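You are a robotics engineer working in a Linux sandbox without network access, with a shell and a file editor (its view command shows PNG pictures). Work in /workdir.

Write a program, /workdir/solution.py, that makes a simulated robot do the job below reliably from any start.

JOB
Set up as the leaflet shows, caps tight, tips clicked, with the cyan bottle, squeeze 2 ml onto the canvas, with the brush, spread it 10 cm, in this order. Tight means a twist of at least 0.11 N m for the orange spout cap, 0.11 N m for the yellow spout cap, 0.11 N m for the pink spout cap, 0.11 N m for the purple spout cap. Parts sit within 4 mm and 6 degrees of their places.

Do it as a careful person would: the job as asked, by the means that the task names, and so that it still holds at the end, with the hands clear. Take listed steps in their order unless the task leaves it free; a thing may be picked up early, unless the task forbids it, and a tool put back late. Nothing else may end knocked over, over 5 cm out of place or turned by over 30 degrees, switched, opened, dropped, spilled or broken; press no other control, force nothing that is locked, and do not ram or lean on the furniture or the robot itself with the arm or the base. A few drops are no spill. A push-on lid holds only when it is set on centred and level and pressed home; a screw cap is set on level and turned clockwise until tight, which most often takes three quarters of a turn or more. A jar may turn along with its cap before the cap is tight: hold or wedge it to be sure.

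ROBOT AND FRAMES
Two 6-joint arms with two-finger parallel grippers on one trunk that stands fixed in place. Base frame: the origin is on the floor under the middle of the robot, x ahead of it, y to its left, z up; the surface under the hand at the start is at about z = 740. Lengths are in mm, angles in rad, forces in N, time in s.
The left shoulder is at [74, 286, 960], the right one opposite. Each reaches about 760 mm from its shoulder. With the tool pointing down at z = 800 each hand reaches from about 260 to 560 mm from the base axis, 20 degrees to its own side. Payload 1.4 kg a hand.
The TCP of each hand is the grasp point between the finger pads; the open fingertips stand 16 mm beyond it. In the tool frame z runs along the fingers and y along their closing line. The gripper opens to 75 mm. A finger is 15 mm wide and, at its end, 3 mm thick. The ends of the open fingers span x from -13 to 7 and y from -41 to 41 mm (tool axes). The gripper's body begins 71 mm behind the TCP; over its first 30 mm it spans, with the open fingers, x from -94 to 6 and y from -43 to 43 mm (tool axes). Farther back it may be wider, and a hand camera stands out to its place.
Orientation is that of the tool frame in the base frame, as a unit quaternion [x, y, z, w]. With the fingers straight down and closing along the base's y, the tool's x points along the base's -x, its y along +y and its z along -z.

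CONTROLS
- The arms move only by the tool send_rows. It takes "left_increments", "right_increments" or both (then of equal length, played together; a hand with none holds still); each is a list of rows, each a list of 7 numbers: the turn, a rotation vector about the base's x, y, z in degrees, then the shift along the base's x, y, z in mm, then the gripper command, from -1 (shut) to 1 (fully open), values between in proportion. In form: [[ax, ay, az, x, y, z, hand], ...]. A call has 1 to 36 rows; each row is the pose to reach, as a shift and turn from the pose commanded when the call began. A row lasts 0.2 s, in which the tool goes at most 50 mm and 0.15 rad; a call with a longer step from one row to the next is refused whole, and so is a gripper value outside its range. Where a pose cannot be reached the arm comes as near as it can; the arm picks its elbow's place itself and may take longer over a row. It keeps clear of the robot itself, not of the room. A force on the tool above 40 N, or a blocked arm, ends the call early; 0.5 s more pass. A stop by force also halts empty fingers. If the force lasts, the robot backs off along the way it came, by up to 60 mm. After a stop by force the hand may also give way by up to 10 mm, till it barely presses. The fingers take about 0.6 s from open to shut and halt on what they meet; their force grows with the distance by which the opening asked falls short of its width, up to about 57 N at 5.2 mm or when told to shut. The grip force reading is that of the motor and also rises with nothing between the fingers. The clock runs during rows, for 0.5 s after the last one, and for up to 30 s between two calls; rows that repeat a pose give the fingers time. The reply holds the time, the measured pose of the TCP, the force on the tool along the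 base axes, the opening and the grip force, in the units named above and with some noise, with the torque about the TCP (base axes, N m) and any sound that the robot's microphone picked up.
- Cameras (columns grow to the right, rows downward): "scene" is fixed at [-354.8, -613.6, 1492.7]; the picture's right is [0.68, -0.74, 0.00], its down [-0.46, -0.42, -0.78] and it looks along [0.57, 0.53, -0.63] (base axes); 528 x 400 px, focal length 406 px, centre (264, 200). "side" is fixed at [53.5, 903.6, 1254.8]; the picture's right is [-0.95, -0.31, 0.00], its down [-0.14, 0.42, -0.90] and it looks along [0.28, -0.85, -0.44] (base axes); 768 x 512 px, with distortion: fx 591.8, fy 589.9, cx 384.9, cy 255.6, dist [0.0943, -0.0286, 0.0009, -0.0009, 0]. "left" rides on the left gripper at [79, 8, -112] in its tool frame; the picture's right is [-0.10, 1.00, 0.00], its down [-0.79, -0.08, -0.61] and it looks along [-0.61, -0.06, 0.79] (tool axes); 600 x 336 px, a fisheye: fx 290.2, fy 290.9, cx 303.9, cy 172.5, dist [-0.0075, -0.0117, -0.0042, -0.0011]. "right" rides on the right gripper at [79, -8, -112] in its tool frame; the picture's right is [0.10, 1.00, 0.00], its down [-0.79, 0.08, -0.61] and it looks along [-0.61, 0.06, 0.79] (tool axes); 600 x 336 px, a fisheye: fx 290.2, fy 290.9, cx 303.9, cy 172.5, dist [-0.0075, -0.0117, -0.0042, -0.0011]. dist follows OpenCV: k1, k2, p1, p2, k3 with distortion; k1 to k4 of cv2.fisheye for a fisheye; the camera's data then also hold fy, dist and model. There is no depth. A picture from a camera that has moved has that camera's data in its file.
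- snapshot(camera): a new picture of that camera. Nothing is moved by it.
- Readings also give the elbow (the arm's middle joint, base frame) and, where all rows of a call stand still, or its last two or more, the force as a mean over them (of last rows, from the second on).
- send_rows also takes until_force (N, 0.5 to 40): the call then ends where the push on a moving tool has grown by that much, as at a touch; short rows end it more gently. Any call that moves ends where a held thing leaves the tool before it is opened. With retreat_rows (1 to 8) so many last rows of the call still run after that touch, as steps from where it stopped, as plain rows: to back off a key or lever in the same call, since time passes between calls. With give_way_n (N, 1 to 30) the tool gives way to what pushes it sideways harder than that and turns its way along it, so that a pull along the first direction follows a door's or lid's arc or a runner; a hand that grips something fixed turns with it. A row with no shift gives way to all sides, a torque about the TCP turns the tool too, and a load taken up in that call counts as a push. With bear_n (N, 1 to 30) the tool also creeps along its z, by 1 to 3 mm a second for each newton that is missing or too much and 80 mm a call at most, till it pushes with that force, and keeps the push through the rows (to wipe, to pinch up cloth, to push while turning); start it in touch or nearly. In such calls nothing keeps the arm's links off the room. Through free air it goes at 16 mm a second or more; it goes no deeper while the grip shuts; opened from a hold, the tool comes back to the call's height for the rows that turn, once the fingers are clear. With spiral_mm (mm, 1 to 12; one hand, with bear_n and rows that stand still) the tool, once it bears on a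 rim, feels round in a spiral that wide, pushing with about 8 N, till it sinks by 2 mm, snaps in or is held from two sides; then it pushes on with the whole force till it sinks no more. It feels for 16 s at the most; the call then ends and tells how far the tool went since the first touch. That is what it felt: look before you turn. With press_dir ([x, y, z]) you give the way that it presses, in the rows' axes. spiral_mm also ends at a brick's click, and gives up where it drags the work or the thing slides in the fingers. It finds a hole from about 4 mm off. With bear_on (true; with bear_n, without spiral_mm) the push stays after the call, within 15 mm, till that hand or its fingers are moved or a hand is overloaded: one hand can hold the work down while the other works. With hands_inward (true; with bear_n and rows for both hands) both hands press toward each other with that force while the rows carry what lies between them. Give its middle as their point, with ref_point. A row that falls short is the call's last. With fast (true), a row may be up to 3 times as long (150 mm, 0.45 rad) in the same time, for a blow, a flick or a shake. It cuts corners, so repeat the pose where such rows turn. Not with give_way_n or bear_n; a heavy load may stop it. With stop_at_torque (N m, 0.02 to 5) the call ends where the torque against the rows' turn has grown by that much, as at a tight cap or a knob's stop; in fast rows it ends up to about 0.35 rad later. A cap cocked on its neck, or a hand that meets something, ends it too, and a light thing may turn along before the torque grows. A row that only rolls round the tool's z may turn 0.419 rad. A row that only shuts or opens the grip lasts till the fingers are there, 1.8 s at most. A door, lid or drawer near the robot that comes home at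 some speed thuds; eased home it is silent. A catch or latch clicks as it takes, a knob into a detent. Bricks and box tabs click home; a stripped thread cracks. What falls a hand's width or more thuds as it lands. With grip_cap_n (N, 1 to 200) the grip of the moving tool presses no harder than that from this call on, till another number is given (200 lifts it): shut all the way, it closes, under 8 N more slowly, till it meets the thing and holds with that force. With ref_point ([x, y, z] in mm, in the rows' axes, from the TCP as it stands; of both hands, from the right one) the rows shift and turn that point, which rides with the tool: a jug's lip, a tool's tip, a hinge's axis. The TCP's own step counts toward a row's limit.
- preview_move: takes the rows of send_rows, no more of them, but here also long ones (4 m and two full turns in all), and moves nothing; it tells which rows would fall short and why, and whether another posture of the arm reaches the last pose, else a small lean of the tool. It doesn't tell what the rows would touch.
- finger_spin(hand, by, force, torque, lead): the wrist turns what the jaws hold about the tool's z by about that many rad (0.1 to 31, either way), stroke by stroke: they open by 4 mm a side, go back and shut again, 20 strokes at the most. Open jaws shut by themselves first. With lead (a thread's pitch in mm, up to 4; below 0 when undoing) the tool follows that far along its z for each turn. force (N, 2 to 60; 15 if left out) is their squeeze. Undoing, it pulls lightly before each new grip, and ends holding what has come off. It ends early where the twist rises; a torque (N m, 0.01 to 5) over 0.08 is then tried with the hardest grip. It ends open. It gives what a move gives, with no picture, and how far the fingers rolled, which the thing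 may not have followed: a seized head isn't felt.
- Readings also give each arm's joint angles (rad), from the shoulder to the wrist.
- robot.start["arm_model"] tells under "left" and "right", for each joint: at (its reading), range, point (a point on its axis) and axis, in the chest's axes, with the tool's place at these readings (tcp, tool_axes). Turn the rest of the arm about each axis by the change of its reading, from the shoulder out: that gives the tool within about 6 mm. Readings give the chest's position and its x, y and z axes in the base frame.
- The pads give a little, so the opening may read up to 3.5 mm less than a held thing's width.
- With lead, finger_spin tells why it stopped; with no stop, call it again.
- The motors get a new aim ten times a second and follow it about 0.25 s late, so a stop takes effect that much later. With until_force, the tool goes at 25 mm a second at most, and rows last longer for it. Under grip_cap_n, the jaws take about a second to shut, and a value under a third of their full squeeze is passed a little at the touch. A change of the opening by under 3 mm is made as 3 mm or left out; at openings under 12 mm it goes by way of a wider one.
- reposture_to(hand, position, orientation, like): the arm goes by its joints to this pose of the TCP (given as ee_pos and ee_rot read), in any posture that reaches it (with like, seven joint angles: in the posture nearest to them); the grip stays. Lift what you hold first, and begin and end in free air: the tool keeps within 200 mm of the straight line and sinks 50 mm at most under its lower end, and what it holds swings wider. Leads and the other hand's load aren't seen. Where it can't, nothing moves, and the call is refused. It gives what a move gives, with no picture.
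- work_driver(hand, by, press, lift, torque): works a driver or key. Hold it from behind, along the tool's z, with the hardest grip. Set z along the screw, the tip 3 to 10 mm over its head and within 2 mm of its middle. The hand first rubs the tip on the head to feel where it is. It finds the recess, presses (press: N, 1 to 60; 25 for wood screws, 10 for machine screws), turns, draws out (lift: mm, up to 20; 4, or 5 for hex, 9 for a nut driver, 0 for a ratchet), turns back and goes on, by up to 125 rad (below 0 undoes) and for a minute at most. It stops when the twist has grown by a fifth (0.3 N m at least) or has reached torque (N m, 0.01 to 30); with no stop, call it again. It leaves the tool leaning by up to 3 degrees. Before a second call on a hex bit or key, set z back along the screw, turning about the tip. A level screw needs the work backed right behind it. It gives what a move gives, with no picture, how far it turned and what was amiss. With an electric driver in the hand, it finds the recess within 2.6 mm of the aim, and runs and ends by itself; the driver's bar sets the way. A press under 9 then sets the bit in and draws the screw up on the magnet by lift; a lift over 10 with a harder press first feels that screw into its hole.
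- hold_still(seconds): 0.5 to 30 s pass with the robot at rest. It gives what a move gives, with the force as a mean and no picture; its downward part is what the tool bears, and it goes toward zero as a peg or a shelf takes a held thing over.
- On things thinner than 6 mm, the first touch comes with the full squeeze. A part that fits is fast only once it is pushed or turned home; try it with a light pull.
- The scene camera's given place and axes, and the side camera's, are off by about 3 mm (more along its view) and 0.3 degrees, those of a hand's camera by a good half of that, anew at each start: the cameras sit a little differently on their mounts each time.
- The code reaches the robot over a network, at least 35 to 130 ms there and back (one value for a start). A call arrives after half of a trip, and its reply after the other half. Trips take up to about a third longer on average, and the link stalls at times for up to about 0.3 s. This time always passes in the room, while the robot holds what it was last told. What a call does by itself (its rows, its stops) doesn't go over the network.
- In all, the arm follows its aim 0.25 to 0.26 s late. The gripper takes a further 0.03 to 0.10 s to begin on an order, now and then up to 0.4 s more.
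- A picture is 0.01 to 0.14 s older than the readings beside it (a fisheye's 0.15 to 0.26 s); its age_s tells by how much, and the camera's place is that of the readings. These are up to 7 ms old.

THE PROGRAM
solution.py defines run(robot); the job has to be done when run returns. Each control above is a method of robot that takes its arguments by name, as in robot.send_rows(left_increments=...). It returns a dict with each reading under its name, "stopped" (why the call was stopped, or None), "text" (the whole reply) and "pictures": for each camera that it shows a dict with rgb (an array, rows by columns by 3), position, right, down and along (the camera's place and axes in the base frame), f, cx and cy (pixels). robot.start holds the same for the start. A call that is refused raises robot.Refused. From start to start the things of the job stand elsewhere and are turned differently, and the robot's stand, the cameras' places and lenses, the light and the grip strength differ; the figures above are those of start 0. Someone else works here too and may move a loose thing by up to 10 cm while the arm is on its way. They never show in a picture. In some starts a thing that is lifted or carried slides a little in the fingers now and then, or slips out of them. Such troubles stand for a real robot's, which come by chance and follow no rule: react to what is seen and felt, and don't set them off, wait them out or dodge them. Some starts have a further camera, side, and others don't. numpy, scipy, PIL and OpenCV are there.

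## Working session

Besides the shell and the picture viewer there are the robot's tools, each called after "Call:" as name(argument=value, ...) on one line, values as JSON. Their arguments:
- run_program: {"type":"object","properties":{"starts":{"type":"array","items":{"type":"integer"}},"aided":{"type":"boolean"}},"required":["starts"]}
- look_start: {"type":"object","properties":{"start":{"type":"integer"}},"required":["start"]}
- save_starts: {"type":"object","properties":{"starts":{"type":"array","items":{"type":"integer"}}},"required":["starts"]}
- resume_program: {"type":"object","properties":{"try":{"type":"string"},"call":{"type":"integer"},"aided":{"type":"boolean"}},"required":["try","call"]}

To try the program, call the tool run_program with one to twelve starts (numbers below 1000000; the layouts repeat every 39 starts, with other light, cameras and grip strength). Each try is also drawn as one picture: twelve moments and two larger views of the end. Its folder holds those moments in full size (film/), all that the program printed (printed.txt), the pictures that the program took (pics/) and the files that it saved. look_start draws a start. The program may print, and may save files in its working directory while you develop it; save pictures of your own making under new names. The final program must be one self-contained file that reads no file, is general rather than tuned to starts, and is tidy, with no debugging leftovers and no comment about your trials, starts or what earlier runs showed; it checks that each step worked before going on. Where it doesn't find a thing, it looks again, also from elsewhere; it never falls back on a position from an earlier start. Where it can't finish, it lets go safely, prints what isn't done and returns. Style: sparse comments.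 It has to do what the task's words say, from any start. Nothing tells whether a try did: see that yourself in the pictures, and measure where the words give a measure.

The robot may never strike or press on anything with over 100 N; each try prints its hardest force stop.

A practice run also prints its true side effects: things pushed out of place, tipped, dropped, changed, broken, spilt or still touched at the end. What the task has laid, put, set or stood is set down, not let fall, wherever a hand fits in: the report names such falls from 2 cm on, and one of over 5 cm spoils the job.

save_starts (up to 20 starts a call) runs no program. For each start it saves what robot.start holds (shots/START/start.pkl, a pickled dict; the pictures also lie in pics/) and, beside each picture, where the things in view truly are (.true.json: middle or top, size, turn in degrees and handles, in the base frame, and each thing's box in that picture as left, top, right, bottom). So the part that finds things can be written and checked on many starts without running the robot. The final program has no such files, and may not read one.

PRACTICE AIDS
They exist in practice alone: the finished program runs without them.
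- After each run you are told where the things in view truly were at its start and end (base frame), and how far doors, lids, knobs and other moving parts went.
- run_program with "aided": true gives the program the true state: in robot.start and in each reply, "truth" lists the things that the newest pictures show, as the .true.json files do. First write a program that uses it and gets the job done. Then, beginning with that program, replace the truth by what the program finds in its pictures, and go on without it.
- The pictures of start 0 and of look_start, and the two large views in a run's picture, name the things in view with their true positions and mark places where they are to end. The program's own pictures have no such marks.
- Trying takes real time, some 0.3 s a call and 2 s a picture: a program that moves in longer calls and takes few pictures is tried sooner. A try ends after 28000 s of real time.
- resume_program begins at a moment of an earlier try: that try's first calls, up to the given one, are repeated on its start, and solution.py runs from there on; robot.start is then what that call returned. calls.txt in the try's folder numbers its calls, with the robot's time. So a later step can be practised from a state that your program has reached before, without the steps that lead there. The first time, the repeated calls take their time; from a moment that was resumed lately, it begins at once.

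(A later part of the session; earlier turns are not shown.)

```bash
cd /workdir/w; sed -n 1301,1720p /workdir/solution.py
```

```text
    def nearest(self, place):
        return min(self.arms, key=lambda arm: norm(FEET[arm.side][:3, 3] - place))

    def look_at(self, place, without=(), floor=TABLE + 185, **options):
        """Looks at a place with a free hand, the nearer if it can; gives None if neither can."""
        for arm in self.nearest(place), self.other(self.nearest(place)):
            for choice in self.viewpoints(arm, place, without, floor, **options)[:1] if arm.held is None else ():
                self.travel(arm, choice, 10)
                view = self.look(arm)
                self.review(view)
                return view
        return None

    def inspect(self, thing, slide=4.0):
        """Looks at a thing from above and measures it; tells whether it is there."""
        view = self.look_at(apply(thing.pose, thing.middle)[0], (thing,), thing.level + 185)
        there = None if view is None else self.refit(thing, view, slide)
        thing.lost = thing.lost if there is None else not there
        return not thing.lost

    def make_sure(self, thing):
        """Takes a closer look at a find; it takes two views to tell how a thing lies that may have fallen."""
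        if thing.home is None or thing.fold == 1:
            return self.inspect(thing)
        middle, thing.lost = apply(thing.pose, thing.middle)[0], True
        first = self.look_at(middle, (thing,), middle[2] + 130)
        second = first and self.look_at(middle, (thing,), middle[2] + 100, across=first.eye)
        return first is not None and self.seek(thing, [view for view in (first, second) if view], 40 + thing.radius)

    def hunt(self, thing, looks=30):
        """Looks for a lost thing, first around its last place and then all over the table."""
        places = apply(self.tray.pose, grid(np.arange(-170, 300, 90), np.arange(-630, 631, 90), [TABLE]))
        last = self.tray.pose[:3, 3] + (0, -250, TABLE) if thing.local is None else thing.pose[:3, 3]
        places = np.vstack([last, places[np.argsort(norm(places - last))]])
        for _ in range(looks):
            if len(places) == 0:
                break
            view = self.look_at(places[0] + (0, 0, 10), (thing,), TABLE + 210)
            places = places[1:]
            if view is not None:
                if (not thing.lost or self.seek(thing, [view])) and self.make_sure(thing):
                    return True
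                hidden = view.silhouette([hull for other in self.standing(thing, self.tray) if other is not self.plate
                                          for hull in other.hulls()], 4)
                seen = view.sees(places) & (view.sample(hidden, view.project(places), False) == 0) if len(places) else []
                places = places[~(seen & (norm(places - view.eye) < 340))] if len(places) else places
        return False

    def locate(self, thing, accuracy=2.0):
        """Makes sure of a loose thing's place, and looks for others that have gone missing."""
        for other in self.things:
            if other.lost and other.local is not None and other is not thing and not self.hunt(other, 4):
                other.local = None
        if not thing.lost and thing.doubt[:2, :2].trace() > accuracy ** 2:
            self.inspect(thing)
        if thing.lost and not self.hunt(thing):
            raise Failed(f"the {thing.name} was not found")

    def watch(self, worker, middle, without, across=True, margin=0.0, berth=58.0):
        """Brings the free hand's camera to where it sees what the working hand does at a place."""
        arm, eye = self.other(worker), (worker.pose @ self.calibration.mount(worker.side))[:3, 3]
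        for choice in self.viewpoints(arm, middle, without, TABLE + 130, eye if across else None, margin, berth)[:60:20]:
            corners = self.route(arm, choice, arm.gap)[1] if joint_way(arm.goal, choice) > 5 else ()
            if corners is not None:
                if len(corners):
                    self.go(arm, corners, 10)
                return True
        self.travel(arm, PARKED[arm.side])
        return False

    def survey(self):
        """Calibrates both hands on the tray and finds the things."""
        views = []
        for arm in self.arms:
            self.go(arm, PARKED[arm.side], 10, 0)
        for swing in 0, 15, -15:
            for arm in self.arms:
                if arm.side not in self.white:
                    for x, y, z, azimuth, tilt in SURVEY[arm.side]:
                        self.go(arm, arm.motors(hand_pose((x, y, z), (azimuth + swing) * DEG, (tilt + abs(swing) / 2) * DEG)))
                        views.append(self.look(arm))
                    self.go(arm, PARKED[arm.side], rest=0)
        if len(self.white) < 2:
            raise Failed("the tray was not found")
        for view in views:
            view.white, view.cache = self.white[view.arm.side], {}
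            view.placed = view.placed or self.place_view(view)
        for view in views:
            view.pose, view.doubt = self.calibration.expect(view.arm.side, view.q, view.drift)
            fit = fit_camera(view, self.tray.pose)
            if fit is not None and fit[3] > 0.55:
                view.pose = fit[0]
        self.furnish(find_leaflet(views + [View(self.robot.start["pictures"]["scene"])], self.tray.pose))
        for thing in self.things:
            self.seek(thing, views)
        self.locate(self.canvas, np.inf)
        stand = Thing("stand", "stand")
        stand.put(self.canvas.pose @ shift(0, 0, -50))
        self.fixtures.append(stand)
        for thing in self.things:
            if thing.lost:
                self.hunt(thing, 12)

    def furnish(self, foot):
        """Adds the side wall and the leaflet; an unseen leaflet is given all the room behind the rack."""
        half = 360 if foot is None else 235
        wedge = Piece([(x, y, z) for y in (-half, half) for x, z in ((-6, 0), (146, 268), (280, 0), (280, 268))])
        leaflet, wall = Thing("leaflet", "room", pieces=[wedge]), Thing("wall", "room", pieces=[block((-300, 500), (-800, -720), (TABLE, 1400))])
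        leaflet.put(self.tray.pose @ shift(185, 0, TABLE) if foot is None else foot)
        wall.put(self.tray.pose)
        self.room += [leaflet, wall]

    # Moving

    def clearance(self, arm, q, gap, without=(), load=True, partner=True):
        """The least distance between the arm and the room, for each set of joint angles."""
        centres, radii = arm.balls(q, gap, load)
        above = centres[..., 2] - radii - TABLE
        # The fingertips may go right down to the table.
        above[..., :8] += 12
        # The hand must also keep off its own shoulder.
        offsets = centres[..., :-10, :] - FEET[arm.side][:3, 3]
        offsets[..., 2] = np.maximum(offsets[..., 2] - 30, 0)
        least = np.minimum(above.min(-1), (norm(offsets) - radii[:-10] - 72).min(-1))
        low, high = centres.min((0, 1)) - 90, centres.max((0, 1)) + 90
        for thing in self.solids(arm, *without) + self.room:
            middle = apply(thing.pose, thing.middle)[0]
            if norm(middle - np.clip(middle, low, high)) < thing.radius:
                least = np.minimum(least, (thing.distance(centres) - radii).min(-1))
        if partner:
            least = np.minimum(least, self.apart((centres, radii), self.other(arm), self.other(arm).q) - 30)
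        return least

    def apart(self, balls, arm, q):
        """How far each set of balls stays from an arm at joint angles."""
        (centres, radii), (there, sizes) = balls, arm.balls(q, arm.gap)
        gaps = cdist(centres.reshape(-1, 3), there[18:]) - sizes[18:]
        return (gaps.min(1).reshape(centres.shape[:2]) - radii).min(-1)

    def route(self, arm, goal, gap):
        """A short and roomy way in joint space: its cost beyond that of the straight way, and its corners."""
        ends = np.array([arm.goal, goal])
        poses = self.calibration.tool(arm.side, ends)
        upright = arm.held is not None and lean(poses @ arm.held.local).max() < 8 * DEG
        inward = (FEET[arm.side][:3, 3] - poses[:, :3, 3]) * (1, 1, 0)
        inward /= norm(inward)[:, None]
        rng = np.random.default_rng(1)
        lifts = grid((0, 35, 80, 130), (0, 35, 80, 130))
        plain = np.zeros((len(lifts), 2, 3))
        plain[..., 2] = lifts
        varied = rng.uniform(0, 120, (40, 2, 1)) * inward + rng.uniform((-25, -25, 20), (25, 25, 220), (40, 2, 3))
        best, sunk = (np.inf, None), max(3 - self.clearance(arm, ends[:1], gap)[0], 0)
        for offsets in (plain, varied):
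            vias = np.clip(arm.motors(shift(*np.moveaxis(offsets, -1, 0)) @ poses), JOINT_LOW + 0.02, JOINT_HIGH - 0.02)
            for pair in vias:
                corners = np.vstack([ends[0], pair, ends[1]])
                length = np.r_[0, np.cumsum(joint_way(corners[:-1], corners[1:]) + 1e-6)]
                if length[-1] / 100 > best[0]:
                    continue
                at = np.linspace(0, length[-1], 3 + int(length[-1] / 22))[1:-1]
                q = np.stack([np.interp(at, length, c) for c in corners.T], 1)
                allowance = np.clip(18 - 0.3 * np.minimum(at, length[-1] - at), 0, None) + np.interp(at, (30, 90), (sunk, 0))
                cost = length[-1] / 100 + 3 * crowding(self.clearance(arm, q, gap) - 10 + allowance).max()
                if upright:
                    cost += (lean(self.calibration.tool(arm.side, q) @ arm.held.local).max() / (14 * DEG)) ** 4
                if cost < best[0]:
                    best = cost, corners[1:]
            if best[0] < joint_way(*ends) / 100 + 4:
                break
        return best[0] - joint_way(*ends) / 100, best[1]

    def travel(self, arm, goal, opening=None, rest=1):
        """Takes an arm to joint angles; the other arm is parked if it is in the way and can be."""
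        if joint_way(arm.goal, goal) < 5:
            return
        other, gap = self.other(arm), max(arm.gap, opening or 0)
        movable = other.held is None and joint_way(other.goal, PARKED[other.side]) > 20
        crowded = movable and self.clearance(arm, goal[None], gap, [self.tray, *self.things])[0] < 25
        cost, corners = (np.inf, None) if crowded else self.route(arm, goal, gap)
        if movable and cost > 6:
            retreat = self.route(other, PARKED[other.side], other.gap)[1]
            if retreat is not None:
                self.go(other, retreat, rest=0)
            corners = self.route(arm, goal, gap)[1]
        if corners is None:
            raise Failed("no free way for the arm")
        self.go(arm, corners, opening, rest)

    def park(self, arm):
        self.travel(arm, PARKED[arm.side], rest=0)

    def go(self, arm, corners, opening=None, rest=1):
        arm.trim = np.zeros(6)
        if not arm.follow(corners, 40.0 if arm.held is None else 30.0, opening, rest):
            raise Failed("the arm was stopped on its way")


# ---------------------------------------------------------------- picking up and setting down

TILTS = np.array([-16, -8, 0, 8, 16, 24, 31, 37, 42, 46, 50, 55, 60, 63, 65, 67, 72]) * DEG
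RISE = 32.0
CANT = 5 * DEG


def holds_of(thing):
    """Tool poses in a thing's frame, one for each tilt that suits it."""
    tilts = {"squeeze bottle": TILTS[9:], "brush": TILTS[:12]}.get(thing.kind, TILTS)
    if not thing.upright:
        tilts = np.outer((-1, 1), (42, 46, 50, 55, 60, 66, 72, 79, 86)).ravel() * DEG
    height = thing.grip.height + 5.5 * (np.abs(np.sin(tilts)) + np.cos(tilts))
    holds = hand_pose(np.outer(height, (0, 0, 1)), 0.0, tilts) @ shift(0, 0, -11)
    return shift(-8) @ np.vstack([holds, turn("z", np.pi) @ holds]) if thing.kind == "brush" else holds


def spins_of(thing):
    return turn("z", np.arange(thing.fold) * 2 * np.pi / thing.fold)


def clear_of(thing, tool, share=1.0):
    """Where the open hand comes from and goes back to: above the thing, or behind it if it is taken from the side."""
    if thing.kind in ("squeeze bottle", "canvas"):
        return tool @ shift(0, 0, -48 * share)
    return shift(0, 0, RISE * share) @ tool


def canted(angle):
    """Tips a riser onto its front left foot, or with a negative angle onto the right one."""
    angle = np.asarray(angle, float)[..., None]
    corner = np.where(angle < 0, (22.3, -22.3, 0), (22.3, 22.3, 0))
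    return swung(np.eye(4), corner, np.cross((0, 0, 1), corner) * np.abs(angle) / norm(corner)[..., None])


class Site:
    """Where a thing is to go: a pose on a carrier, entered from above by some depth. If keyed, its heading counts."""

    def __init__(self, carrier, local, depth=0.0, keyed=False):
        self.carrier, self.local, self.depth, self.keyed = carrier, local, depth, keyed

    @property
    def pose(self):
        return self.local if self.carrier is None else self.carrier.pose @ self.local


class Hands(World):
    """Takes things from place to place."""

    # Planning

    def rate_way(self, arm, tools, gap, without, load=False):
        """The cost of going through tool poses; their first axis runs along the way."""
        q = arm.motors(tools)
        room = joint_room(q).min(0)
        good, cost = room > 0.0, np.full(room.shape, np.inf)
        if good.any():
            clearance = self.clearance(arm, q[:, good].reshape(-1, 6), gap, without, load, False)
            cost[good] = (crowding(clearance.reshape(len(q), -1).min(0) - 1) + (0.12 / (room[good] + 0.02)) ** 2
                          + 0.25 * (q[0, good, 4:] ** 2).sum(-1))
            for posture in arm.shunned:
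                cost[good] += 5 * np.exp(-(joint_way(q[:, good], posture).min(0) / 120) ** 2)
        return cost

    def rate(self, arm, thing, site, holds):
        """The cost of working on a thing at a site, for each hold and each spin of the thing."""
        poses = site.pose @ spins_of(thing)
        tools = poses @ holds[:, None]
        way = [tools, clear_of(thing, tools, 0.7), shift(0, 0, RISE + site.depth) @ tools]
        if thing is self.cyan:
            way.append(clear_of(thing, tools))
        if thing.kind == "riser" and site.depth:
            way.append(shift(0, 0, 12) @ poses @ canted(CANT) @ holds[:, None])
        return self.rate_way(arm, np.array(way), thing.grip.width + 14, (thing,)) + (np.pi - lean(tools)) ** 2

    def spots(self, thing, count):
        """Free places on the table that both arms can reach."""
        places = apply(self.tray.pose, grid(np.arange(-150, 130, 30), np.arange(-390, 391, 30), [TABLE]))
        free = np.min([other.distance(places + (0, 0, height)) for other in self.solids(thing) + self.room for height in (8, 50)], 0)
        reach = np.max([norm(places[:, :2] - foot[:2, 3]) for foot in FEET.values()], 0)
        cost = crowding((free - 28) / 3) + (reach / 480) ** 6
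        chosen = []
        while len(chosen) < count and np.isfinite(cost.min()):
            chosen.append(places[cost.argmin()])
            cost[norm(places - chosen[-1]) < 55] = np.inf
        return chosen

    def leg(self, thing, start, end):
        """The best way for one arm to take a thing from site to site: (cost, arm, hold)."""
        holds, best = holds_of(thing), (np.inf, None, None)
        for arm in self.arms:
            there = self.rate(arm, thing, end, holds)
            if there.min() < best[0]:
                cost = self.rate(arm, thing, start, holds) + np.minimum(there, there.min(1)[:, None] + 15 * end.keyed)
                tilt, spin = np.unravel_index(cost.argmin(), cost.shape)
                if cost.min() < best[0]:
                    best = cost.min(), arm, spins_of(thing)[spin] @ holds[tilt]
        return best

    def plan(self, thing, site, toll=6.0):
        """The next move of a thing toward its site, straight or, for a toll, by way of a stop: (cost, arm, hold, site)."""
        start = Site(None, thing.pose)
        best = *self.leg(thing, start, site), site
        for place in self.spots(thing, 5) if best[0] > toll + 4 else ():
            for angle in (0, 30, 60) if thing.fold == 4 else (0, 120, 240) if site.keyed else (0,):
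                stop = Site(None, shift(*place) @ turn("z", angle * DEG), keyed=site.keyed)
                cost, arm, hold = self.leg(thing, start, stop)
                if cost + toll < best[0]:
                    cost += toll + self.leg(thing, stop, site)[0]
                    best = (cost, arm, hold, stop) if cost < best[0] else best
        return best

    # Measuring

    def in_hand(self, arm, slide, swing):
        """The doubt of a held thing, which can slide and swing between the pads."""
        axes = np.kron(np.eye(2), arm.pose[:3, :3]) @ lever(arm.held.local[:3, 3] - (0, 0, 11))
        return axes @ spread((slide, 0.7, slide), (0.3, swing, 0.3)) @ axes.T

    def stack(self, thing):
        """The doubts of a thing in the rack and of those under it, the lowest first."""
        if thing is None or thing is self.tray:
            return {}
        own = spread((1.2, 1.2, 0.3), (0.1, 0.1, 0.01)) if thing.carrier is self.tray else spread(0.2, (0.2, 0.2, 0.01))
        return {**self.stack(thing.carrier), thing: own}

    def views_of(self, arm, watched):
        return self.look_both(arm) if watched else [self.look(arm)]

    def slid(self, arm, views):
        """The held thing's pose if the views plainly show that it has slid down between the pads, else None."""
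        thing, others, across = arm.held, self.standing(), arm.pose[:3, 1]
        down, drops = across * across[2] - (0, 0, 1), np.arange(-2, 16.0)
        poses = shift(*np.outer(down / norm(down), drops)) @ thing.pose
        own = copy.copy(views[-1])
        own.pose = arm.pose @ self.calibration.mount(arm.side)
        total, count = np.sum([[contrast(view, outline(view, thing, pose, others), pose, 2.5) for pose in poses]
                               for view in views[:-1] + [own]], 0).T
        scores = total / (count + 3)
        return poses[scores.argmax()] if scores.max() > max(0.4, scores[drops <= 2].max() + 0.08) else None

    def measure(self, arm, carrier, watched, slide=1.2, swing=0.5):
        """Measures how the held thing lies in the hand, which is about as it was taken unless it has slid."""
        thing, views = arm.held, self.views_of(arm, watched)
        thing.local = arm.grasp
        pose = self.slid(arm, views)
        if pose is not None:
            thing.put(pose, arm)
            slide, swing = max(slide, 2.5), max(swing, 1.5)
        self.gauge({**self.stack(carrier), thing: self.in_hand(arm, slide, swing)}, views)
        if slide > 2:
            arm.grasp = thing.local

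    # Acting

    def pick(self, arm, thing, hold):
        width, _, squeeze, weight = thing.grip
        if thing.kind == "riser":
            spin = turn("z", np.arctan2(-hold[0, 1], hold[1, 1]))
            thing.local, hold = thing.local @ spin, inverse(spin) @ hold
        planned = thing.pose
        self.travel(arm, arm.motors(clear_of(thing, planned @ hold)), width + 14)
        view = self.look(arm)
        there = self.refit(thing, view, max(1.5, np.sqrt(thing.doubt[:2, :2].trace())))
        if there is False:
            there = self.refit(thing, view, 8.0, wide=True)
        thing.lost = there is False
        step = difference(thing.pose, planned)
        self.review(view)
        if there is False or norm(step[:3]) > 10 or abs(step[5]) > 12 * DEG:
            raise Failed(f"the {thing.name} has been moved")
        tool = thing.pose @ hold
        thing.home = thing.pose if thing.home is None else thing.home
        arm.settle(clear_of(thing, tool, 0.19))
        arm.wiggle(arm.motors(clear_of(thing, tool, np.array([0.12, 0.05, 0, 0, 0, 0]))), np.linspace(1.6, 0.5, 6))
        for _ in range(3):
            if not 2 < norm(difference(tool, arm.pose)[:3] * (1, 1, 0.6)) < 9:
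                break
            arm.settle(tool)
        if norm(difference(tool, arm.pose)[:3]) < 8:
            arm.grip(0, LIGHT if thing is self.cyan and not thing.upright else squeeze)
        if abs(arm.gap - width + 1) > 4:
            arm.shunned.append(arm.goal)
            arm.grip(width + 14)
            arm.glide(clear_of(thing, arm.target))
            thing.lost = True
            raise Failed(f"the fingers missed the {thing.name}")
        offset = (inverse(tool) @ arm.pose)[:3, 3]
        arm.take(thing, hold, shift(offset[0], 0, offset[2]))
        arm.glide(shift(0, 0, RISE) @ arm.target, force=(0, 0, weight))

    def bring(self, arm, site):
        """Carries the held thing above its site; gives the tool's pose as a function of the thing's place there."""
        thing = arm.held
        as_held, as_planned = self.rate(arm, thing, site, np.array([inverse(thing.local), arm.hold]))
        cost = np.minimum(as_held, as_planned + 30) + 15 * site.keyed * (np.arange(thing.fold) > 0)
        if np.isinf(cost.min()):
            raise Failed(f"the {thing.name} cannot be brought to its place")
        spin = spins_of(thing)[cost.argmin()]

        def tool(height, x=0.0, y=0.0, cant=0.0):
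            return site.pose @ spin @ shift(x, y, height) @ canted(cant) @ inverse(thing.local)

        self.travel(arm, arm.motors(tool(site.depth + 24)))
        return tool

    def line_up(self, arm, site, watched, pose, tolerance):
        """Settles at a pose, which is a function of what has been measured, till the cameras agree."""
        for _ in range(4):
            arm.settle(pose())
            self.measure(arm, site.carrier, watched)
            if norm(difference(arm.pose, pose())[:2]) < tolerance:
                break

    def enter(self, arm, site, tool, watched, attempt):
        """Lowers a round thing lightly into the site, circling after a first attempt; tells whether it went in."""
        self.line_up(arm, site, watched, lambda: tool(site.depth + 6), 1.8)
        radius = (0, 1.8, 3.0, 4.0)[attempt % 4]
        row = np.arange(22 if radius else 12)
        height = np.interp(row, (1, 9), (site.depth + 5, max(site.depth - 12, -3)))
        circle = np.interp(row, (5, 10, 16, 20), (0, 0.6, 1, 0)) * radius * np.exp(0.9j * row)
        arm.wiggle(arm.motors(tool(height, circle.real, circle.imag)), np.interp(row, (0, len(row) - 4, len(row)), (1.2, 1.3, 0.4)))
        return difference(arm.pose, tool(0))[2] < max(site.depth - 7, site.depth / 2)
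```

```bash
cd /workdir/w; sed -n 1721,2150p /workdir/solution.py
```

```text
    def seat(self, arm, site, tool, watched, attempt):
        """Dips one foot of a riser into the frame, slides it into the corner, eases off each wall and rights it."""
        side = -1 if attempt % 2 and joint_room(arm.motors(tool(12, cant=-CANT))) > 0.02 else 1
        self.line_up(arm, site, watched, lambda: tool(site.depth + 5, -2.5, -2.5 * side, side * CANT), 2.5)
        keys = np.array([(0, 9, -2.5, -2.5, 1), (5, 1, -2.5, -2.5, 1), (10, 0, 3, 4.5, 1), (14, -0.5, -2.5, 4.5, 1), (17, -0.5, 2.5, 4.5, 1),
                         (21, -1, 2.5, -2, 0.8), (24, -1, 0.5, 1, 0.3), (28, -2, 0, 0, 0)])
        row = np.arange(29)
        height, x, y, cant = (np.interp(row, keys[:, 0], column) for column in keys.T[1:])
        arm.wiggle(arm.motors(tool(height, x, y * side, cant * side * CANT)), np.interp(row, (0, 25, 29), (1.2, 1.3, 0.4)))
        return difference(arm.pose, tool(0))[2] < site.depth / 2

    def click(self, arm, site, tool, watched, attempt):
        """Sets a push fit on and presses it home; tells whether it snapped."""
        x, y = [(0, 0), (0, 0), (-1.3, 0), (1.3, 0), (0, 1.3), (0, -1.3)][attempt % 6]
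        self.line_up(arm, site, watched, lambda: tool(site.depth + 5, x, y), 1.3)
        arm.wiggle(arm.motors(tool(np.linspace(site.depth + 4, site.depth - 0.5, 8), x, y)), np.linspace(1.4, 0.5, 8))
        if norm(difference(arm.pose, tool(0, x, y))[:2]) > 2.2:
            return False
        for press in 14, 20:
            shares = np.array([0.04, 0.12, 0.25, 0.4, 0.55, 0.7, 0.85, 1, 1, 0.8, 0.6, 0.4, 0.2, 0])
            heights = np.interp(np.arange(len(shares)), (1, 7), (site.depth - 0.5, 0)) - press * shares / 8
            arm.play(arm.motors(tool(heights, x, y)), force=np.outer(press * shares, (0, 0, -1)), rest=1)
            miss = difference(arm.pose, tool(0, x, y))
            if "snap" in arm.heard:
                return True
            if miss[2] < 3 or norm(miss[:2]) > 3.5:
                break
        self.measure(arm, site.carrier, watched)
        miss = difference(arm.held.pose, site.pose)
        return miss[2] < 2 and norm(miss[:2]) < 2.5

    def set_down(self, arm, site):
        thing = arm.held
        tool = self.bring(arm, site)
        scene = arm, site.pose[:3, 3] + (0, 0, site.depth + 18), (site.carrier,)
        watched = site.depth > 0 and self.watch(*scene)
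        self.measure(arm, site.carrier, watched)
        if site.depth:
            insert = {"riser": self.seat, "tip": self.click}.get(thing.kind, self.enter)
            for attempt in range(8):
                if insert(arm, site, tool, watched, attempt):
                    break
                arm.glide(tool(site.depth + 8))
                if arm.adrift:
                    watched = self.watch(*scene, berth=80 + 10 * attempt)
                if attempt % 2:
                    self.measure(arm, site.carrier, watched, 3.0, 3.0)
            else:
                arm.shunned.append(arm.goal)
                raise Failed(f"the {thing.name} does not go into its place")
        else:
            arm.settle(tool(6))
        arm.glide(tool(-3), 5.0, force=(0, 0, -1), rest=1)
        self.calibration.loosen_tray(0.5, 0.1)
        place = site.pose[:3, 3] if site.depth else (*thing.pose[:2, 3], site.pose[2, 3])
        arm.forget(shift(*place) @ turn("z", heading(thing.pose)), site.carrier)
        arm.grip(thing.grip.width + 12)
        arm.glide(clear_of(thing, arm.target), force=np.zeros(3))
        if site.depth:
            self.confirm(thing, site, self.views_of(arm, watched))

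    def confirm(self, thing, site, views):
        """Checks that a thing sits in its site; if not, notes where it is and fails."""
        self.gauge({**self.stack(site.carrier), thing: spread((1.5, 1.5, 2.5), (1.5, 1.5, 3 if thing.fold < 5 else 0.01))}, views)
        score, count = likeness(thing, thing.pose, views, self.standing())
        miss = difference(thing.pose, site.pose)
        seated = norm(miss[:2]) < 3.5 and miss[2] < 3.2
        thing.put(shift(*thing.pose[:2, 3], site.pose[2, 3] + (0 if seated else miss[2])) @ turn("z", heading(thing.pose)), site.carrier)
        if count >= 10 and score < 0.7 * thing.convincing:
            thing.put(shift(*thing.pose[:2, 3], thing.level))
            thing.lost = True
        if thing.lost or not seated:
            raise Failed(f"the {thing.name} does not sit in its place")

    def set_aside(self, thing):
        """Takes a thing to a free spot; tells whether a hand could."""
        stops = [Site(None, shift(*place) @ turn("z", heading(thing.pose)), keyed=True) for place in self.spots(thing, 4)]
        legs = [(*self.leg(thing, Site(None, thing.pose), stop), stop) for stop in stops]
        _, arm, hold, stop = min(legs, key=lambda leg: leg[0], default=[None] * 4)
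        if arm is not None:
            self.pick(arm, thing, hold)
            self.set_down(arm, stop)
        return arm is not None

    def make_room(self, thing, site, toll, worth):
        """Sets a neighbour aside if moving a thing then costs less than some worth; tells whether it did."""
        loose = [other for other in self.things if other is not thing and other.carrier is None and other.fold > 1 and not other.lost]
        for other in sorted(loose, key=lambda other: norm(other.pose[:2, 3] - thing.pose[:2, 3]))[:4]:
            place, other.local = other.local, None
            helps = self.plan(thing, site, toll)[0] < worth
            other.local = place
            if helps and self.set_aside(other):
                return True
        return False

    def fetch(self, thing):
        """Brings a thing nearer that cannot go to its site from where it is; a far cap is taken by its spout."""
        thing.grip = GRIPS["spout" if thing.kind == "cap" else thing.kind]
        if not self.set_aside(thing):
            raise Failed(f"the {thing.name} cannot be reached")

    def move(self, thing, site):
        thing.site = site
        for toll in 6, 16, 30, 100:
            thing.grip = GRIPS[thing.kind]
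            self.locate(thing, 1.0 if thing.kind == "tip" else 2.0)
            cost, arm, hold, end = self.plan(thing, site, toll)
            if cost > toll + 12 and self.make_room(thing, site, toll, cost - 6):
                cost, arm, hold, end = self.plan(thing, site, toll)
            if arm is None:
                self.fetch(thing)
                continue
            self.pick(arm, thing, hold)
            self.set_down(arm, end)
            if end is site:
                return
        raise Failed(f"the {thing.name} cannot be brought to its place")

    # Recovering

    def put_away(self, arm):
        """Sets the held thing down where it came from, or else on a free spot."""
        thing = arm.held
        spots = [Site(None, shift(*place)) for place in self.spots(thing, 3) if thing.fold > 1]
        for site in [Site(None, thing.home, keyed=True)] + spots:
            try:
                return self.set_down(arm, site)
            except Failed:
                if arm.held is None:
                    return
        raise Failed(f"the {thing.name} cannot be put down")

    def tidy(self, thing):
        """Makes sure that a tool stands in its place, and takes it there if it has fallen."""
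        for _ in range(3):
            self.locate(thing, 0.0)
            step = difference(thing.pose, thing.home)
            if thing.upright and norm(step[:3]) < 30 and (thing.fold > 1 or norm(step[3:]) < 20 * DEG):
                return
            self.move(thing, Site(None, thing.home, keyed=True))
        raise Failed(f"the {thing.name} is not in its place")

    def back_off(self, arm):
        """Takes the hand up, or else back, if it is close to anything."""
        if self.clearance(arm, arm.q[None], arm.gap)[0] < 12:
            if arm.held is None:
                arm.grip(arm.gap + 12)
            poses = nudged(arm.pose, np.c_[np.outer((0, 0.5, 1), -30 * arm.pose[:3, 2]) + (0, 0, 40), np.zeros((3, 3))])
            reachable = poses[joint_room(arm.motors(poses)) > 0]
            if len(reachable):
                arm.glide(reachable[0], force=np.zeros(3))

    def recover(self):
        """Leaves both hands empty and clear of the things, as far as that can be done."""
        for arm in self.arms:
            with contextlib.suppress(Failed, ValueError):
                self.back_off(arm)
                arm.find_aim(arm.opening)
                if arm.held is not None:
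                    self.put_away(arm)

    def insist(self, step, *arguments):
        """Repeats a step that went wrong, after getting the hands free, and shuns the postures in which it did."""
        for arm in self.arms:
            arm.shunned.clear()
        for remaining in reversed(range(5)):
            try:
                return step(*arguments)
            except (Failed, ValueError) as trouble:
                self.recover()
                if not remaining or any(arm.held for arm in self.arms):
                    raise

    def withdraw(self):
        """Lowers what a hand still holds till it touches, lets it go, and parks both hands."""
        for arm in self.arms:
            with contextlib.suppress(Failed, ValueError):
                if arm.held is not None:
                    height = apply(arm.held.pose, arm.held.points)[:, 2].min() - TABLE
                    arm.glide(shift(0, 0, -height - 5) @ arm.target, 5.0, until_force=8)
                    arm.forget(arm.held.pose)
                    self.back_off(arm)
                self.travel(arm, PARKED[arm.side])


# ---------------------------------------------------------------- the job

CAP_START, CAP_SEAT, PITCH = 103.3, 97.3, 3.0
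CANVAS_LEVEL = MAT + 60.5


def canvas_holds():
    """Level tool poses in the canvas's frame that pinch its edge."""
    edges = [(side * 60, y, 90 + side * 90) for y in np.arange(-112, 113, 16) for side in (1, -1)]
    edges += [(x, side * 122, -90 * side) for x in np.arange(-48, 49, 8) for side in (1, -1)]
    x, y, azimuth, roll = np.array([(x, y, azimuth + swing, roll) for x, y, azimuth in edges
                                    for swing in range(-55, 56, 5) for roll in (90, -90)]).T
    return hand_pose(np.c_[x, y, np.full(len(x), 8.6)], azimuth * DEG, np.pi / 2) @ turn("z", roll * DEG)


def dipped(tool, angle, pivot=None):
    """Points a level tool downward by an angle, about the middle of its pads or another pivot."""
    pivot = apply(tool, (0, 0, 8))[..., 0, :] if pivot is None else pivot
    return swung(tool, pivot, np.cross((0, 0, 1), tool[..., :3, 2]) * np.asarray(angle)[..., None])


class Job(Hands):
    canvas_dip = 0.0

    def place_riser(self, k):
        site = Site(self.tray, shift(*FRAMES[k], MAT), 5.0)
        waiting = self.risers[k:]
        waiting.sort(key=lambda riser: -1 if riser.site else np.inf if riser.lost else self.leg(riser, Site(None, riser.pose), site)[0])
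        self.risers[k:] = waiting
        self.move(waiting[0], site)

    def least_dip(self, arm, pose, holds):
        """For each hold on the canvas, how far the hand must point downward to reach it, and at what further cost."""
        dips, costs = np.full((2, len(holds)), np.inf)
        for dip in np.array([0, 3, 5, 7, 10, 13, 16, 20, 24, 28]) * DEG:
            left = np.isinf(dips)
            tools = dipped(pose @ holds[left], dip)
            cost = self.rate_way(arm, np.array([tools, clear_of(self.canvas, tools), shift(0, 0, 35) @ tools]), 36, (self.canvas,))
            dips[left], costs[left] = np.where(cost < 9, dip, np.inf), cost
        return dips, costs

    def place_canvas(self, tolerance=2.6):
        canvas, arm, allowance = self.canvas, self.arms[0], np.zeros(2)
        canvas.site = Site(self.tray, shift(0, 0, CANVAS_LEVEL))
        if canvas.carrier is not self.tray:
            self.locate(canvas, 0.0)
        if abs(canvas.pose[2, 3] - CANVAS_LEVEL) < 3:
            self.check_canvas()
        for attempt in range(5):
            if canvas.carrier is self.tray and self.canvas_miss() < min(tolerance + 0.2 * attempt, 3.6):
                return
            self.take_canvas(arm)
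            self.lay_canvas(arm, allowance)
            allowance = np.clip(allowance - 0.7 * canvas.local[:2, 3], -8, 8)
        if self.canvas_miss() > 3.6:
            raise Failed("the canvas does not lie in its place")

    def canvas_miss(self):
        return max(norm(self.canvas.local[:2, 3]), abs(heading(self.canvas.local)) / DEG)

    def take_canvas(self, arm):
        canvas, holds = self.canvas, canvas_holds()
        body = np.vstack([HAND_BALLS, np.r_[MOUNTS[arm.side][:3, 3], 18]])
        holds = holds[(canvas.distance(apply(holds, body[:, :3]), np.eye(4)) - body[:, 3]).min(1) > 10]
        end_dips, end_costs = self.least_dip(arm, self.tray.pose @ shift(0, 0, CANVAS_LEVEL), holds)
        holds, end_dips, end_costs = (rows[np.isfinite(end_dips)] for rows in (holds, end_dips, end_costs))
        dips, costs = self.least_dip(arm, canvas.pose, holds)
        costs += end_costs + (dips / (6 * DEG)) ** 2 + end_dips / DEG
        if not np.isfinite(costs).any():
            raise Failed("the canvas cannot be reached")
        hold, dip, self.canvas_dip = (rows[costs.argmin()] for rows in (holds, dips, end_dips))

        canvas.home = planned = canvas.pose
        tool = dipped(planned @ hold, dip)
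        self.travel(arm, arm.motors(clear_of(canvas, tool)), 44)
        arm.settle(clear_of(canvas, tool, 0.6))
        arm.wiggle(arm.motors(tool @ shift(0, 0, np.linspace(-24, 0, 8))), np.linspace(1.3, 0.6, 8))
        arm.grip(0, canvas.grip.squeeze)
        if abs(arm.gap - canvas.grip.width + 1) > 4:
            arm.grip(44)
            arm.glide(clear_of(canvas, arm.target), 8.0)
            raise Failed("the fingers missed the canvas")
        arm.take(canvas, hold)
        sunk = planned[2, 3] - apply(arm.target @ canvas.local, canvas.points)[:, 2].min()
        arm.glide(shift(0, 0, sunk + 25) @ arm.target, force=(0, 0, canvas.grip.weight))

    def slid(self, arm, views):
        """Unlike the small things, the canvas can also swing far between the pads."""
        if arm.held is not self.canvas:
            return super().slid(arm, views)
        canvas, others = self.canvas, self.standing()
        near = fit_thing(canvas, canvas.pose, self.in_hand(arm, 3.0, 3.0), views, others)[0]
        far = track(canvas, self.in_hand(arm, 5.0, 7.0), views, others)[0]
        return far if likeness(canvas, far, views, others)[0] > likeness(canvas, near, views, others)[0] + 0.12 else None

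    def lay_canvas(self, arm, allowance):
        """Sets the far edge of the canvas on the risers and lets the near one down."""
        canvas, dip = self.canvas, self.canvas_dip

        def level():
            """A canvas that is let down from a slant slides a little away from the hand."""
            tool = self.tray.pose @ shift(*allowance, CANVAS_LEVEL) @ inverse(canvas.local)
            return shift(*tool[:2, 2] * -9 * dip) @ tool

        corners = apply(self.tray.pose, grid((-58, 58), (-121, 121), [CANVAS_LEVEL]))
        pivot = corners[(corners @ level()[:3, 2]).argmax()]

        def slanted(height):
            return shift(0, 0, height) @ dipped(level(), dip, pivot)

        self.travel(arm, arm.motors(slanted(30)))
        self.watch(arm, apply(canvas.pose, canvas.middle)[0], (), False)
        self.measure(arm, self.tray, True, 3.0, 3.0)
        for _ in range(3):
            arm.settle(slanted(8))
            self.measure(arm, self.tray, True, 1.5, 1.0)
            if norm(difference(arm.pose, slanted(8))[:2]) < 1.5:
                break
        arm.wiggle(arm.motors(slanted(np.linspace(7, -2, 7))), np.linspace(1.2, 0.6, 7))
        share = np.linspace(0, 1, 11)[1:]
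        tools = dipped(dipped(level(), dip * (1 - share), pivot), dip * share)
        arm.forget(self.tray.pose @ shift(0, 0, CANVAS_LEVEL), self.tray)
        canvas.level = CANVAS_LEVEL
        arm.play(arm.motors(tools), np.interp(share, (0, 0.3, 0.6, 1), (13, 21, 27, 36)), np.zeros(3), rest=1)
        arm.glide(clear_of(canvas, arm.target), 8.0)
        self.check_canvas(self.look(self.other(arm)))

    def check_canvas(self, view=None):
        """Measures where the canvas lies on the risers; gives the view."""
        canvas = self.canvas
        if view is None or not self.refit(canvas, view, 15.0, wide=True):
            marks = apply(canvas.pose, grid((-45, -15, 15, 45), np.arange(-110, 111, 44), [17.6]))
            view = self.look_at(marks.mean(0), (canvas,), CANVAS_LEVEL + 160, marks=marks)
            if view is None or not self.refit(canvas, view, 15.0, wide=True):
                canvas.put(canvas.pose)
                canvas.lost = True
                raise Failed("the canvas is not on the risers")
        canvas.put(canvas.pose, self.tray)
        self.gauge({canvas: spread((3, 3, 0.5), (0.3, 0.3, 2))}, [view])
        canvas.local = shift(*canvas.local[:2, 3], CANVAS_LEVEL) @ turn("z", heading(canvas.local))
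        return view

    def put_away(self, arm):
        if arm.held is self.canvas:
            self.lay_canvas(arm, np.zeros(2))
        else:
            super().put_away(arm)

    def place_bottle(self, k):
        self.move(self.bottles[k], Site(self.tray, shift(*HOLES[k], MAT), RACK_TOP - MAT))

    def sweep(self, cap):
        """The best arm and hold for turning a cap, and the angles between which the hand can swing about it."""
        holds, best = holds_of(cap), (-np.inf,)
        seat = Site(cap.carrier, shift(0, 0, CAP_SEAT), -12)
        for arm in self.arms:
            # A hand that presses sinks at the back, so its camera needs room above the canvas.
            cameras = (seat.pose @ spins_of(cap) @ holds[:, None] @ MOUNTS[arm.side])[..., :3, 3]
            usable = (self.rate(arm, cap, seat, holds) < 9) & (self.canvas.distance(cameras) > 32)
            entered = np.isfinite(self.rate(arm, cap, Site(seat.carrier, seat.local), holds))
            for hold, tilt, free, entries in zip(holds, TILTS, usable, entered):
                for first in np.flatnonzero(free & ~np.roll(free, 1)):
                    span = 10 * (np.roll(free, -first).argmin() - 1)
                    merit = np.log(min(span, 170) + 1) - 1.5 * tilt ** 2
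                    if merit > best[0] and entries[(first + span // 20) % 36]:
                        best = merit, arm, hold, 10 * first * DEG, (10 * first + span) * DEG
        if len(best) < 2 or best[3] == best[4]:
            raise Failed(f"the {cap.name} cannot be turned")
        return best[1:]

    def cap_height(self, arm, cap):
        self.gauge({**self.stack(cap.carrier), cap: spread((0.3, 0.3, 2.5), (0.5, 0.5, 0.01))}, [self.look(arm)])
        cap.local = shift(0, 0, cap.local[2, 3])
        return cap.local[2, 3]

    def stroke(self, arm, tool, start, end, press, hard):
        """Grips the cap, turns it while pressing the bottle down so that it stays, lets go and swings back."""
        count = int(np.ceil(abs(end - start) / 0.12))
        if hard:
            angles, loads = np.linspace(start, end, 9), np.interp(np.arange(9), (0, 2, 6), (0, 0.5, 1))
        else:
            angles, loads = np.r_[start, start, np.linspace(start, end, count + 1)], np.r_[0, 0.6, np.ones(count + 1)]
        back = end + (start - end) * ramp(abs(end - start), 0.13)
        easing = np.array([0.7, 0.35, 0] if hard else [0.4, 0])
        openings = np.r_[np.zeros(len(angles) + len(easing) + 1), np.full(len(back) + 1, 45)]
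        angles, loads = np.r_[angles, np.full(len(easing) + 2, end), back], press * np.r_[loads, easing, np.zeros(len(back) + 2)]
        for _ in range(3):
            if arm.play(arm.motors(tool(angles, -loads / 6)), openings, np.outer(loads, (0, 0, -1)), grip_cap_n=200):
                return
            arm.grip(45)
            arm.glide(tool(end, 12))
            arm.glide(tool(start, 12), 24.0)
            arm.settle(tool(start, 1))

    def screw(self, k):
        cap = self.caps[k]
        if cap.carrier is not self.bottles[k] or cap.lost:
            self.set_cap(k)
        arm, hold, low, high = self.sweep(cap)
        base, middle, half = cap.carrier.pose, (low + high) / 2, min((high - low) / 2, 22 * DEG)

        def tool(angle, height=0.0):
            return shift(*cap.pose[:3, 3]) @ shift(0, 0, height) @ turn("z", heading(base) + angle) @ hold

        self.park(self.other(arm))
        self.travel(arm, arm.motors(tool(middle, 24)), 45)
        self.look(arm)
        shares = ramp(max(high - middle, 0.4), 0.13)
        arm.play(arm.motors(tool(middle + shares * (high - middle), 24 - 23 * shares)))
        arm.settle(tool(high, 1))
        way = max(self.cap_height(arm, cap), CAP_START) - CAP_SEAT + 0.4
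        for _ in range(3):
            angle = way / PITCH * 2 * np.pi
            count = int(np.ceil(angle / (high - low)))
            for _ in range(count):
                self.stroke(arm, tool, high, high - angle / count, 8, False)
                cap.local = shift(0, 0, max(cap.local[2, 3] - way / count, CAP_SEAT))
            self.calibration.loosen_tray(1.0, 0.2)
            way = self.cap_height(arm, cap) - CAP_SEAT + 0.7
            if way < 1.3:
                break
        cap.local = shift(0, 0, CAP_SEAT)
        arm.play(arm.motors(tool(np.linspace(high, middle + half, 2 + int((high - middle - half) / 0.12)))))
        give = norm(difference(*links(arm.goal + np.array([arm.windup(arm.goal, np.array([0, 0, -1.0])), np.zeros(6)]))[-1])[:3])
        for _ in range(3):
            self.stroke(arm, tool, middle + half, middle - half, min(22, 195 / give), True)
        above = self.cap_height(arm, cap) - CAP_SEAT
        arm.glide(tool(middle, RISE))
        if above > 1.3:
            raise Failed(f"the {cap.name} does not go down its thread")
        cap.local = shift(0, 0, CAP_SEAT)

    def set_cap(self, k):
        self.move(self.caps[k], Site(self.bottles[k], shift(0, 0, CAP_START), 110 - CAP_START))

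    def fit_tip(self, k):
        self.move(self.tips[k], Site(self.caps[k], shift(0, 0, 29.5), 10.5))

    def place_cup(self):
        self.move(self.cup, Site(self.tray, shift(*HOLES[4], MAT), RACK_TOP - MAT))


# ---------------------------------------------------------------- painting
```

```bash
cd /workdir/runs; for d in 040_*; do echo "== $d"; grep -hE "DOSE|pulse lasted|BLOB|SMEAR" $d/log.txt | cut -c1-140; done; cat /workdir/w/y10.py /workdir/w/y11.py | head -120
```

```text
== 040_start103
[638 t1627 c136] pulse lasted 1.80 asked 1.71
[642 t1631 c137] DOSE 12.00 volume 2.99 [ True  True  True  True]
[654 t1660 c138] BLOB from above 3.10 [-21.4   58.77   1.  ] [-15.   55.   17.6]
[683 t1740 c141] SMEAR 112.27
== 040_start111
[526 t1300 c112] pulse lasted 1.00 asked 1.00
[530 t1305 c112] DOSE 12.00 volume 1.03 [ True  True  True  True]
[532 t1308 c112] pulse lasted 1.40 asked 1.42
[536 t1313 c113] DOSE 12.00 volume 1.96 [ True  True  True  True]
[538 t1316 c113] pulse lasted 1.00 asked 0.81
[542 t1320 c113] DOSE 12.00 volume 3.16 [ True  True  True  True]
[553 t1349 c115] BLOB from above 3.26 [ -9.22 -54.56   1.  ] [-15.  -55.   17.6]
[580 t1424 c118] SMEAR 118.56
== 040_start113
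[561 t1381 c124] pulse lasted 1.00 asked 1.00
[565 t1386 c125] DOSE 12.00 volume 0.89 [ True  True  True  True]
[567 t1390 c125] pulse lasted 1.70 asked 1.81
[571 t1394 c125] DOSE 12.00 volume 2.58 [ True  True  True  True]
[583 t1423 c126] BLOB from above 2.77 [-17.51  61.13   1.  ] [-15.   55.   17.6]
[609 t1495 c129] SMEAR 111.63
== 040_start78
[559 t1387 c129] pulse lasted 1.80 asked 1.78
[563 t1391 c130] DOSE 12.00 volume 1.96 [ True  True  True  True]
[565 t1395 c130] pulse lasted 1.10 asked 0.50
[569 t1399 c130] DOSE 12.00 volume 3.14 [ True  True  True  True]
[581 t1432 c132] BLOB from above 3.02 [-16.47  59.63   1.  ] [-15.   55.   17.6]
[607 t1504 c135] SMEAR 113.63
== 040_start81
[625 t1558 c138] pulse lasted 1.80 asked 1.79
[629 t1562 c139] DOSE 12.00 volume 2.27 [ True  True  True  True]
[641 t1593 c140] BLOB from above 2.26 [-25.12  61.64   1.  ] [-15.   55.   17.6]
[669 t1668 c144] SMEAR 112.14
== 040_start85
[617 t1548 c129] pulse lasted 1.00 asked 1.00
[621 t1553 c130] DOSE 12.00 volume 1.30 [ True  True  True  True]
[623 t1556 c130] pulse lasted 1.00 asked 0.92
[627 t1561 c130] DOSE 12.00 volume 2.58 [ True  True  True  True]
[638 t1589 c131] BLOB from above 2.64 [-22.33  62.27   1.  ] [-15.   55.   17.6]
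[665 t1667 c135] SMEAR 111.77
== 040_start88
[613 t1558 c129] pulse lasted 1.90 asked 1.85
[617 t1562 c129] DOSE 12.00 volume 2.60 [ True  True  True  True]
[629 t1593 c131] BLOB from above 2.65 [-8.3  49.32  1.  ] [-15.   55.   17.6]
[657 t1670 c134] SMEAR 117.82
== 040_start93
[569 t1387 c123] pulse lasted 1.00 asked 1.00
[573 t1391 c123] DOSE 12.00 volume 1.22 [ True  True  True  True]
[575 t1394 c123] pulse lasted 1.00 asked 1.06
[579 t1399 c124] DOSE 12.00 volume 2.34 [ True  True  True  True]
[591 t1432 c125] BLOB from above 2.07 [ -6.36 -65.86   1.  ] [-15.  -55.   17.6]
[619 t1512 c129] SMEAR 118.86
== 040_start94
[598 t1422 c121] pulse lasted 1.70 asked 1.79
[602 t1427 c122] DOSE 12.00 volume 2.43 [ True  True  True  True]
[614 t1458 c123] BLOB from above 2.32 [ -9.73 -57.28   1.  ] [-15.  -55.   17.6]
[640 t1528 c126] SMEAR 113.28
== 040_start95
[658 t1644 c141] pulse lasted 1.50 asked 1.65
[662 t1648 c141] DOSE 12.00 volume 2.18 [ True  True  True  True]
[674 t1681 c143] BLOB from above 2.22 [-19.71  64.43   1.  ] [-15.   55.   17.6]
[701 t1752 c146] SMEAR 112.93
== 040_start97
[565 t1450 c126] pulse lasted 1.60 asked 1.59
[569 t1454 c126] DOSE 12.00 volume 2.54 [ True  True  True  True]
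[590 t1503 c131] BLOB from above 2.54 [-11.38  49.78   1.  ] [-15.   55.   17.6]
[618 t1583 c135] SMEAR 103.28
== 040_start99
[622 t1524 c139] pulse lasted 1.00 asked 1.00
[626 t1529 c140] DOSE 12.00 volume 1.30 [ True  True  True  True]
[628 t1532 c140] pulse lasted 1.00 asked 0.92
[632 t1536 c140] DOSE 12.00 volume 2.36 [ True  True  True  True]
[644 t1568 c141] BLOB from above 2.35 [-19.72 -48.98   1.  ] [-15.  -55.   17.6]
[671 t1652 c145] SMEAR 116.48
def last(arm):
    return arm.gap, arm.gf
_read = Arm.read
def read(self, reply):
    _read(self, reply); self.gf = reply[self.side + "_grip_force"]
Arm.read = read


def dose_test(w, arm):
    cyan = w.cyan
    low = shift(0, 0, -RISE + 2.5) @ arm.target
    arm.glide(low, rest=1)
    arm.grip(0, LIGHT)
    arm.play(arm.motors(shift(0, 0, [1, 0]) @ low), grip_cap_n=12)
    DEV.note("STATIC cap12", *last(arm))
    arm.play(arm.motors(shift(0, 0, [1, 0]) @ low), grip_cap_n=LIGHT)
    DEV.note("STATIC light", *last(arm))
    g, good = arm.gap, []
    for c in g + np.arange(-1.8, 0.9, 0.2):
        t0 = DEV.t
        arm.play(arm.motors(shift(0, 0, [0.5, 1, 1.5, 1, 0.5, 0]) @ low), np.array([0, 0, c, c, c, c]), grip_cap_n=12)
        a = last(arm); t1 = DEV.t
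        if 4 < arm.gf < 7.5: good.append(c)
        arm.play(arm.motors(shift(0, 0, [1, 1.5, 1, 0]) @ low), 0, grip_cap_n=LIGHT)
        DEV.note("STATIC asked", c, c - g, *a, "time", t1 - t0, "then", *last(arm))
        if a[1] < 2.5: break
    arm.glide(shift(0, 0, RISE) @ low)
    if not good:
        w.put_away(arm); raise StopIteration
    c = np.mean(good)
    spots = grid((-28, 22), (-90, -30, 30, 90), [17.6])
    for i, n in enumerate((1, 2, 3, 1, 2, 0)):
        place = apply(w.canvas.pose, spots[i])[0]
        poses, costs = w.aims(arm, place, inverse(cyan.local))
        if costs.min() > 20: continue
        pose = poses[costs.argmin()]; aim, back = pose @ inverse(cyan.local), pose @ DRAWN_BACK @ inverse(cyan.local)
        try:
            w.travel(arm, arm.motors(aim))
            w.watch(arm, place, (w.canvas,), False, 22.0)
            aside = w.aside(arm, back, place)
            for _ in range(4):
                arm.glide(shift(0, 0, JOG) @ aim); t0 = DEV.t
                arm.play(arm.motors(shift(0, 0, np.r_[np.linspace(JOG, 0, n + 1)[1:], JOG / 2, JOG]) @ aim), np.r_[np.zeros(n), c, c], grip_cap_n=12)
                a = last(arm); t1 = DEV.t
                arm.play(arm.motors(shift(0, 0, [JOG / 2, 0, JOG / 2, JOG]) @ aim), 0, grip_cap_n=LIGHT)
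                b = last(arm)
                arm.glide(back); arm.glide(aside, 24.0)
                cells = paint_patch(w.look(w.other(arm)), w.canvas.pose @ shift(*spots[i][:2], 17.6), (28, 29), np.zeros(3), [cyan, arm.fingers()])
                DEV.note("DOSETEST rows", n, "volume", volume_of(cells), *a, t1 - t0, *b)
        except Failed as e:
            DEV.note("TROUBLE", e)
    w.put_away(arm)
    raise StopIteration


DEV.dose_test = dose_test


def run(robot):
    w = Painter(Counting(robot)); w.survey(); DEV.save(w, "survey")
    for name, *step in w.steps():
        if not name.startswith(("riser", "canvas", "squeezing")): continue
        DEV.note("STEP", name)
        try:
            w.insist(*step)
        except StopIteration:
            pass
    w.withdraw(); DEV.save(w, "end")
_read = Arm.read
def read(self, reply):
    _read(self, reply); self.gf = reply[self.side + "_grip_force"]
Arm.read = read

PLANS = {66: [(35, 5)] * 1, 70: [(35, 2)] * 2, 73: [(35, 4)], 68: [(35, 2)] * 6,
         76: [(35, 1), (20, 1), (10, 1), (0, 1), (-10, 1), (-20, 1)], 77: [(35, 1), (15, 1), (5, 1), (-5, 1), (-15, 1), (60, 1)]}


def dose_test(w, arm):
    cyan = w.cyan
    plan = PLANS[start_number()]
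    spots = np.array([(-22, -85, 17.6), (22, 50, 17.6), (22, -50, 17.6), (-22, 85, 17.6), (-22, -15, 17.6), (22, 0, 17.6)])
    if plan[0][1] == 1: spots = np.array([(0, y, 17.6) for y in (-100, -60, -20, 20, 60, 100)])
    if len(plan) == 1: spots = np.array([(0, -30, 17.6)])
    arm.grip(0, LIGHT)
    for (dip, n), spot in zip(plan, spots):
        place = apply(w.canvas.pose, spot)[0]
        azimuth, spin = grid(np.arange(0, 360, 15), np.arange(0, 360, 10)).T * DEG
        poses = shift(*place) @ turn("z", azimuth) @ shift(-THROW - 0.25 * (35 - dip), 0, 32 + 1.2 * max(10 - dip, 0)) @ turn("y", np.pi / 2 + dip * DEG) @ turn("z", spin) @ NOZZLE
        way = np.array([poses @ inverse(cyan.local), poses @ DRAWN_BACK @ inverse(cyan.local)])
        costs = w.rate_way(arm, way, 45, (cyan,), True) + 30 * way[0, :, 2, 1] ** 2
        if costs.min() > 25:
            DEV.note("DOSETEST none", dip); continue
        aim, back = way[:, costs.argmin()]
        try:
            w.travel(arm, arm.motors(aim))
            if n > 1: w.watch(arm, place, (w.canvas,), False, 22.0)
            aside = w.aside(arm, back, place) if n > 1 else back
            for _ in range(n):
                arm.glide(shift(0, 0, JOG) @ aim); t0 = DEV.t
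                arm.play(arm.motors(shift(0, 0, [JOG / 2, 0]) @ aim), grip_cap_n=12)
                f, t1 = arm.gf, DEV.t
                arm.play(arm.motors(shift(0, 0, [JOG / 2, JOG, JOG, JOG]) @ aim), grip_cap_n=LIGHT)
                arm.glide(back); volume = 0
                if n > 1:
                    arm.glide(aside, 24.0)
                    volume = volume_of(paint_patch(w.look(w.other(arm)), w.canvas.pose @ shift(*spot), (36, 36), np.zeros(3), [cyan, arm.fingers()]))
                DEV.note("DOSETEST dip", dip, "volume", volume, "force", f, "time", t1 - t0, "az", azimuth[costs.argmin()] / DEG, "closing", aim[2, 1])
        except Failed as e:
            DEV.note("TROUBLE", e)
    w.put_away(arm)
    view = w.check_canvas()
    for spot in spots[:len(plan)]:
        cells = paint_patch(view, w.canvas.pose @ shift(0, 0, 17.6), (60, 123), spot, [a.fingers() for a in w.arms])
        DEV.note("ABOVE", volume_of(cells), cells.mean(0) if len(cells) else "", spot)
    raise StopIteration


DEV.dose_test = dose_test
```

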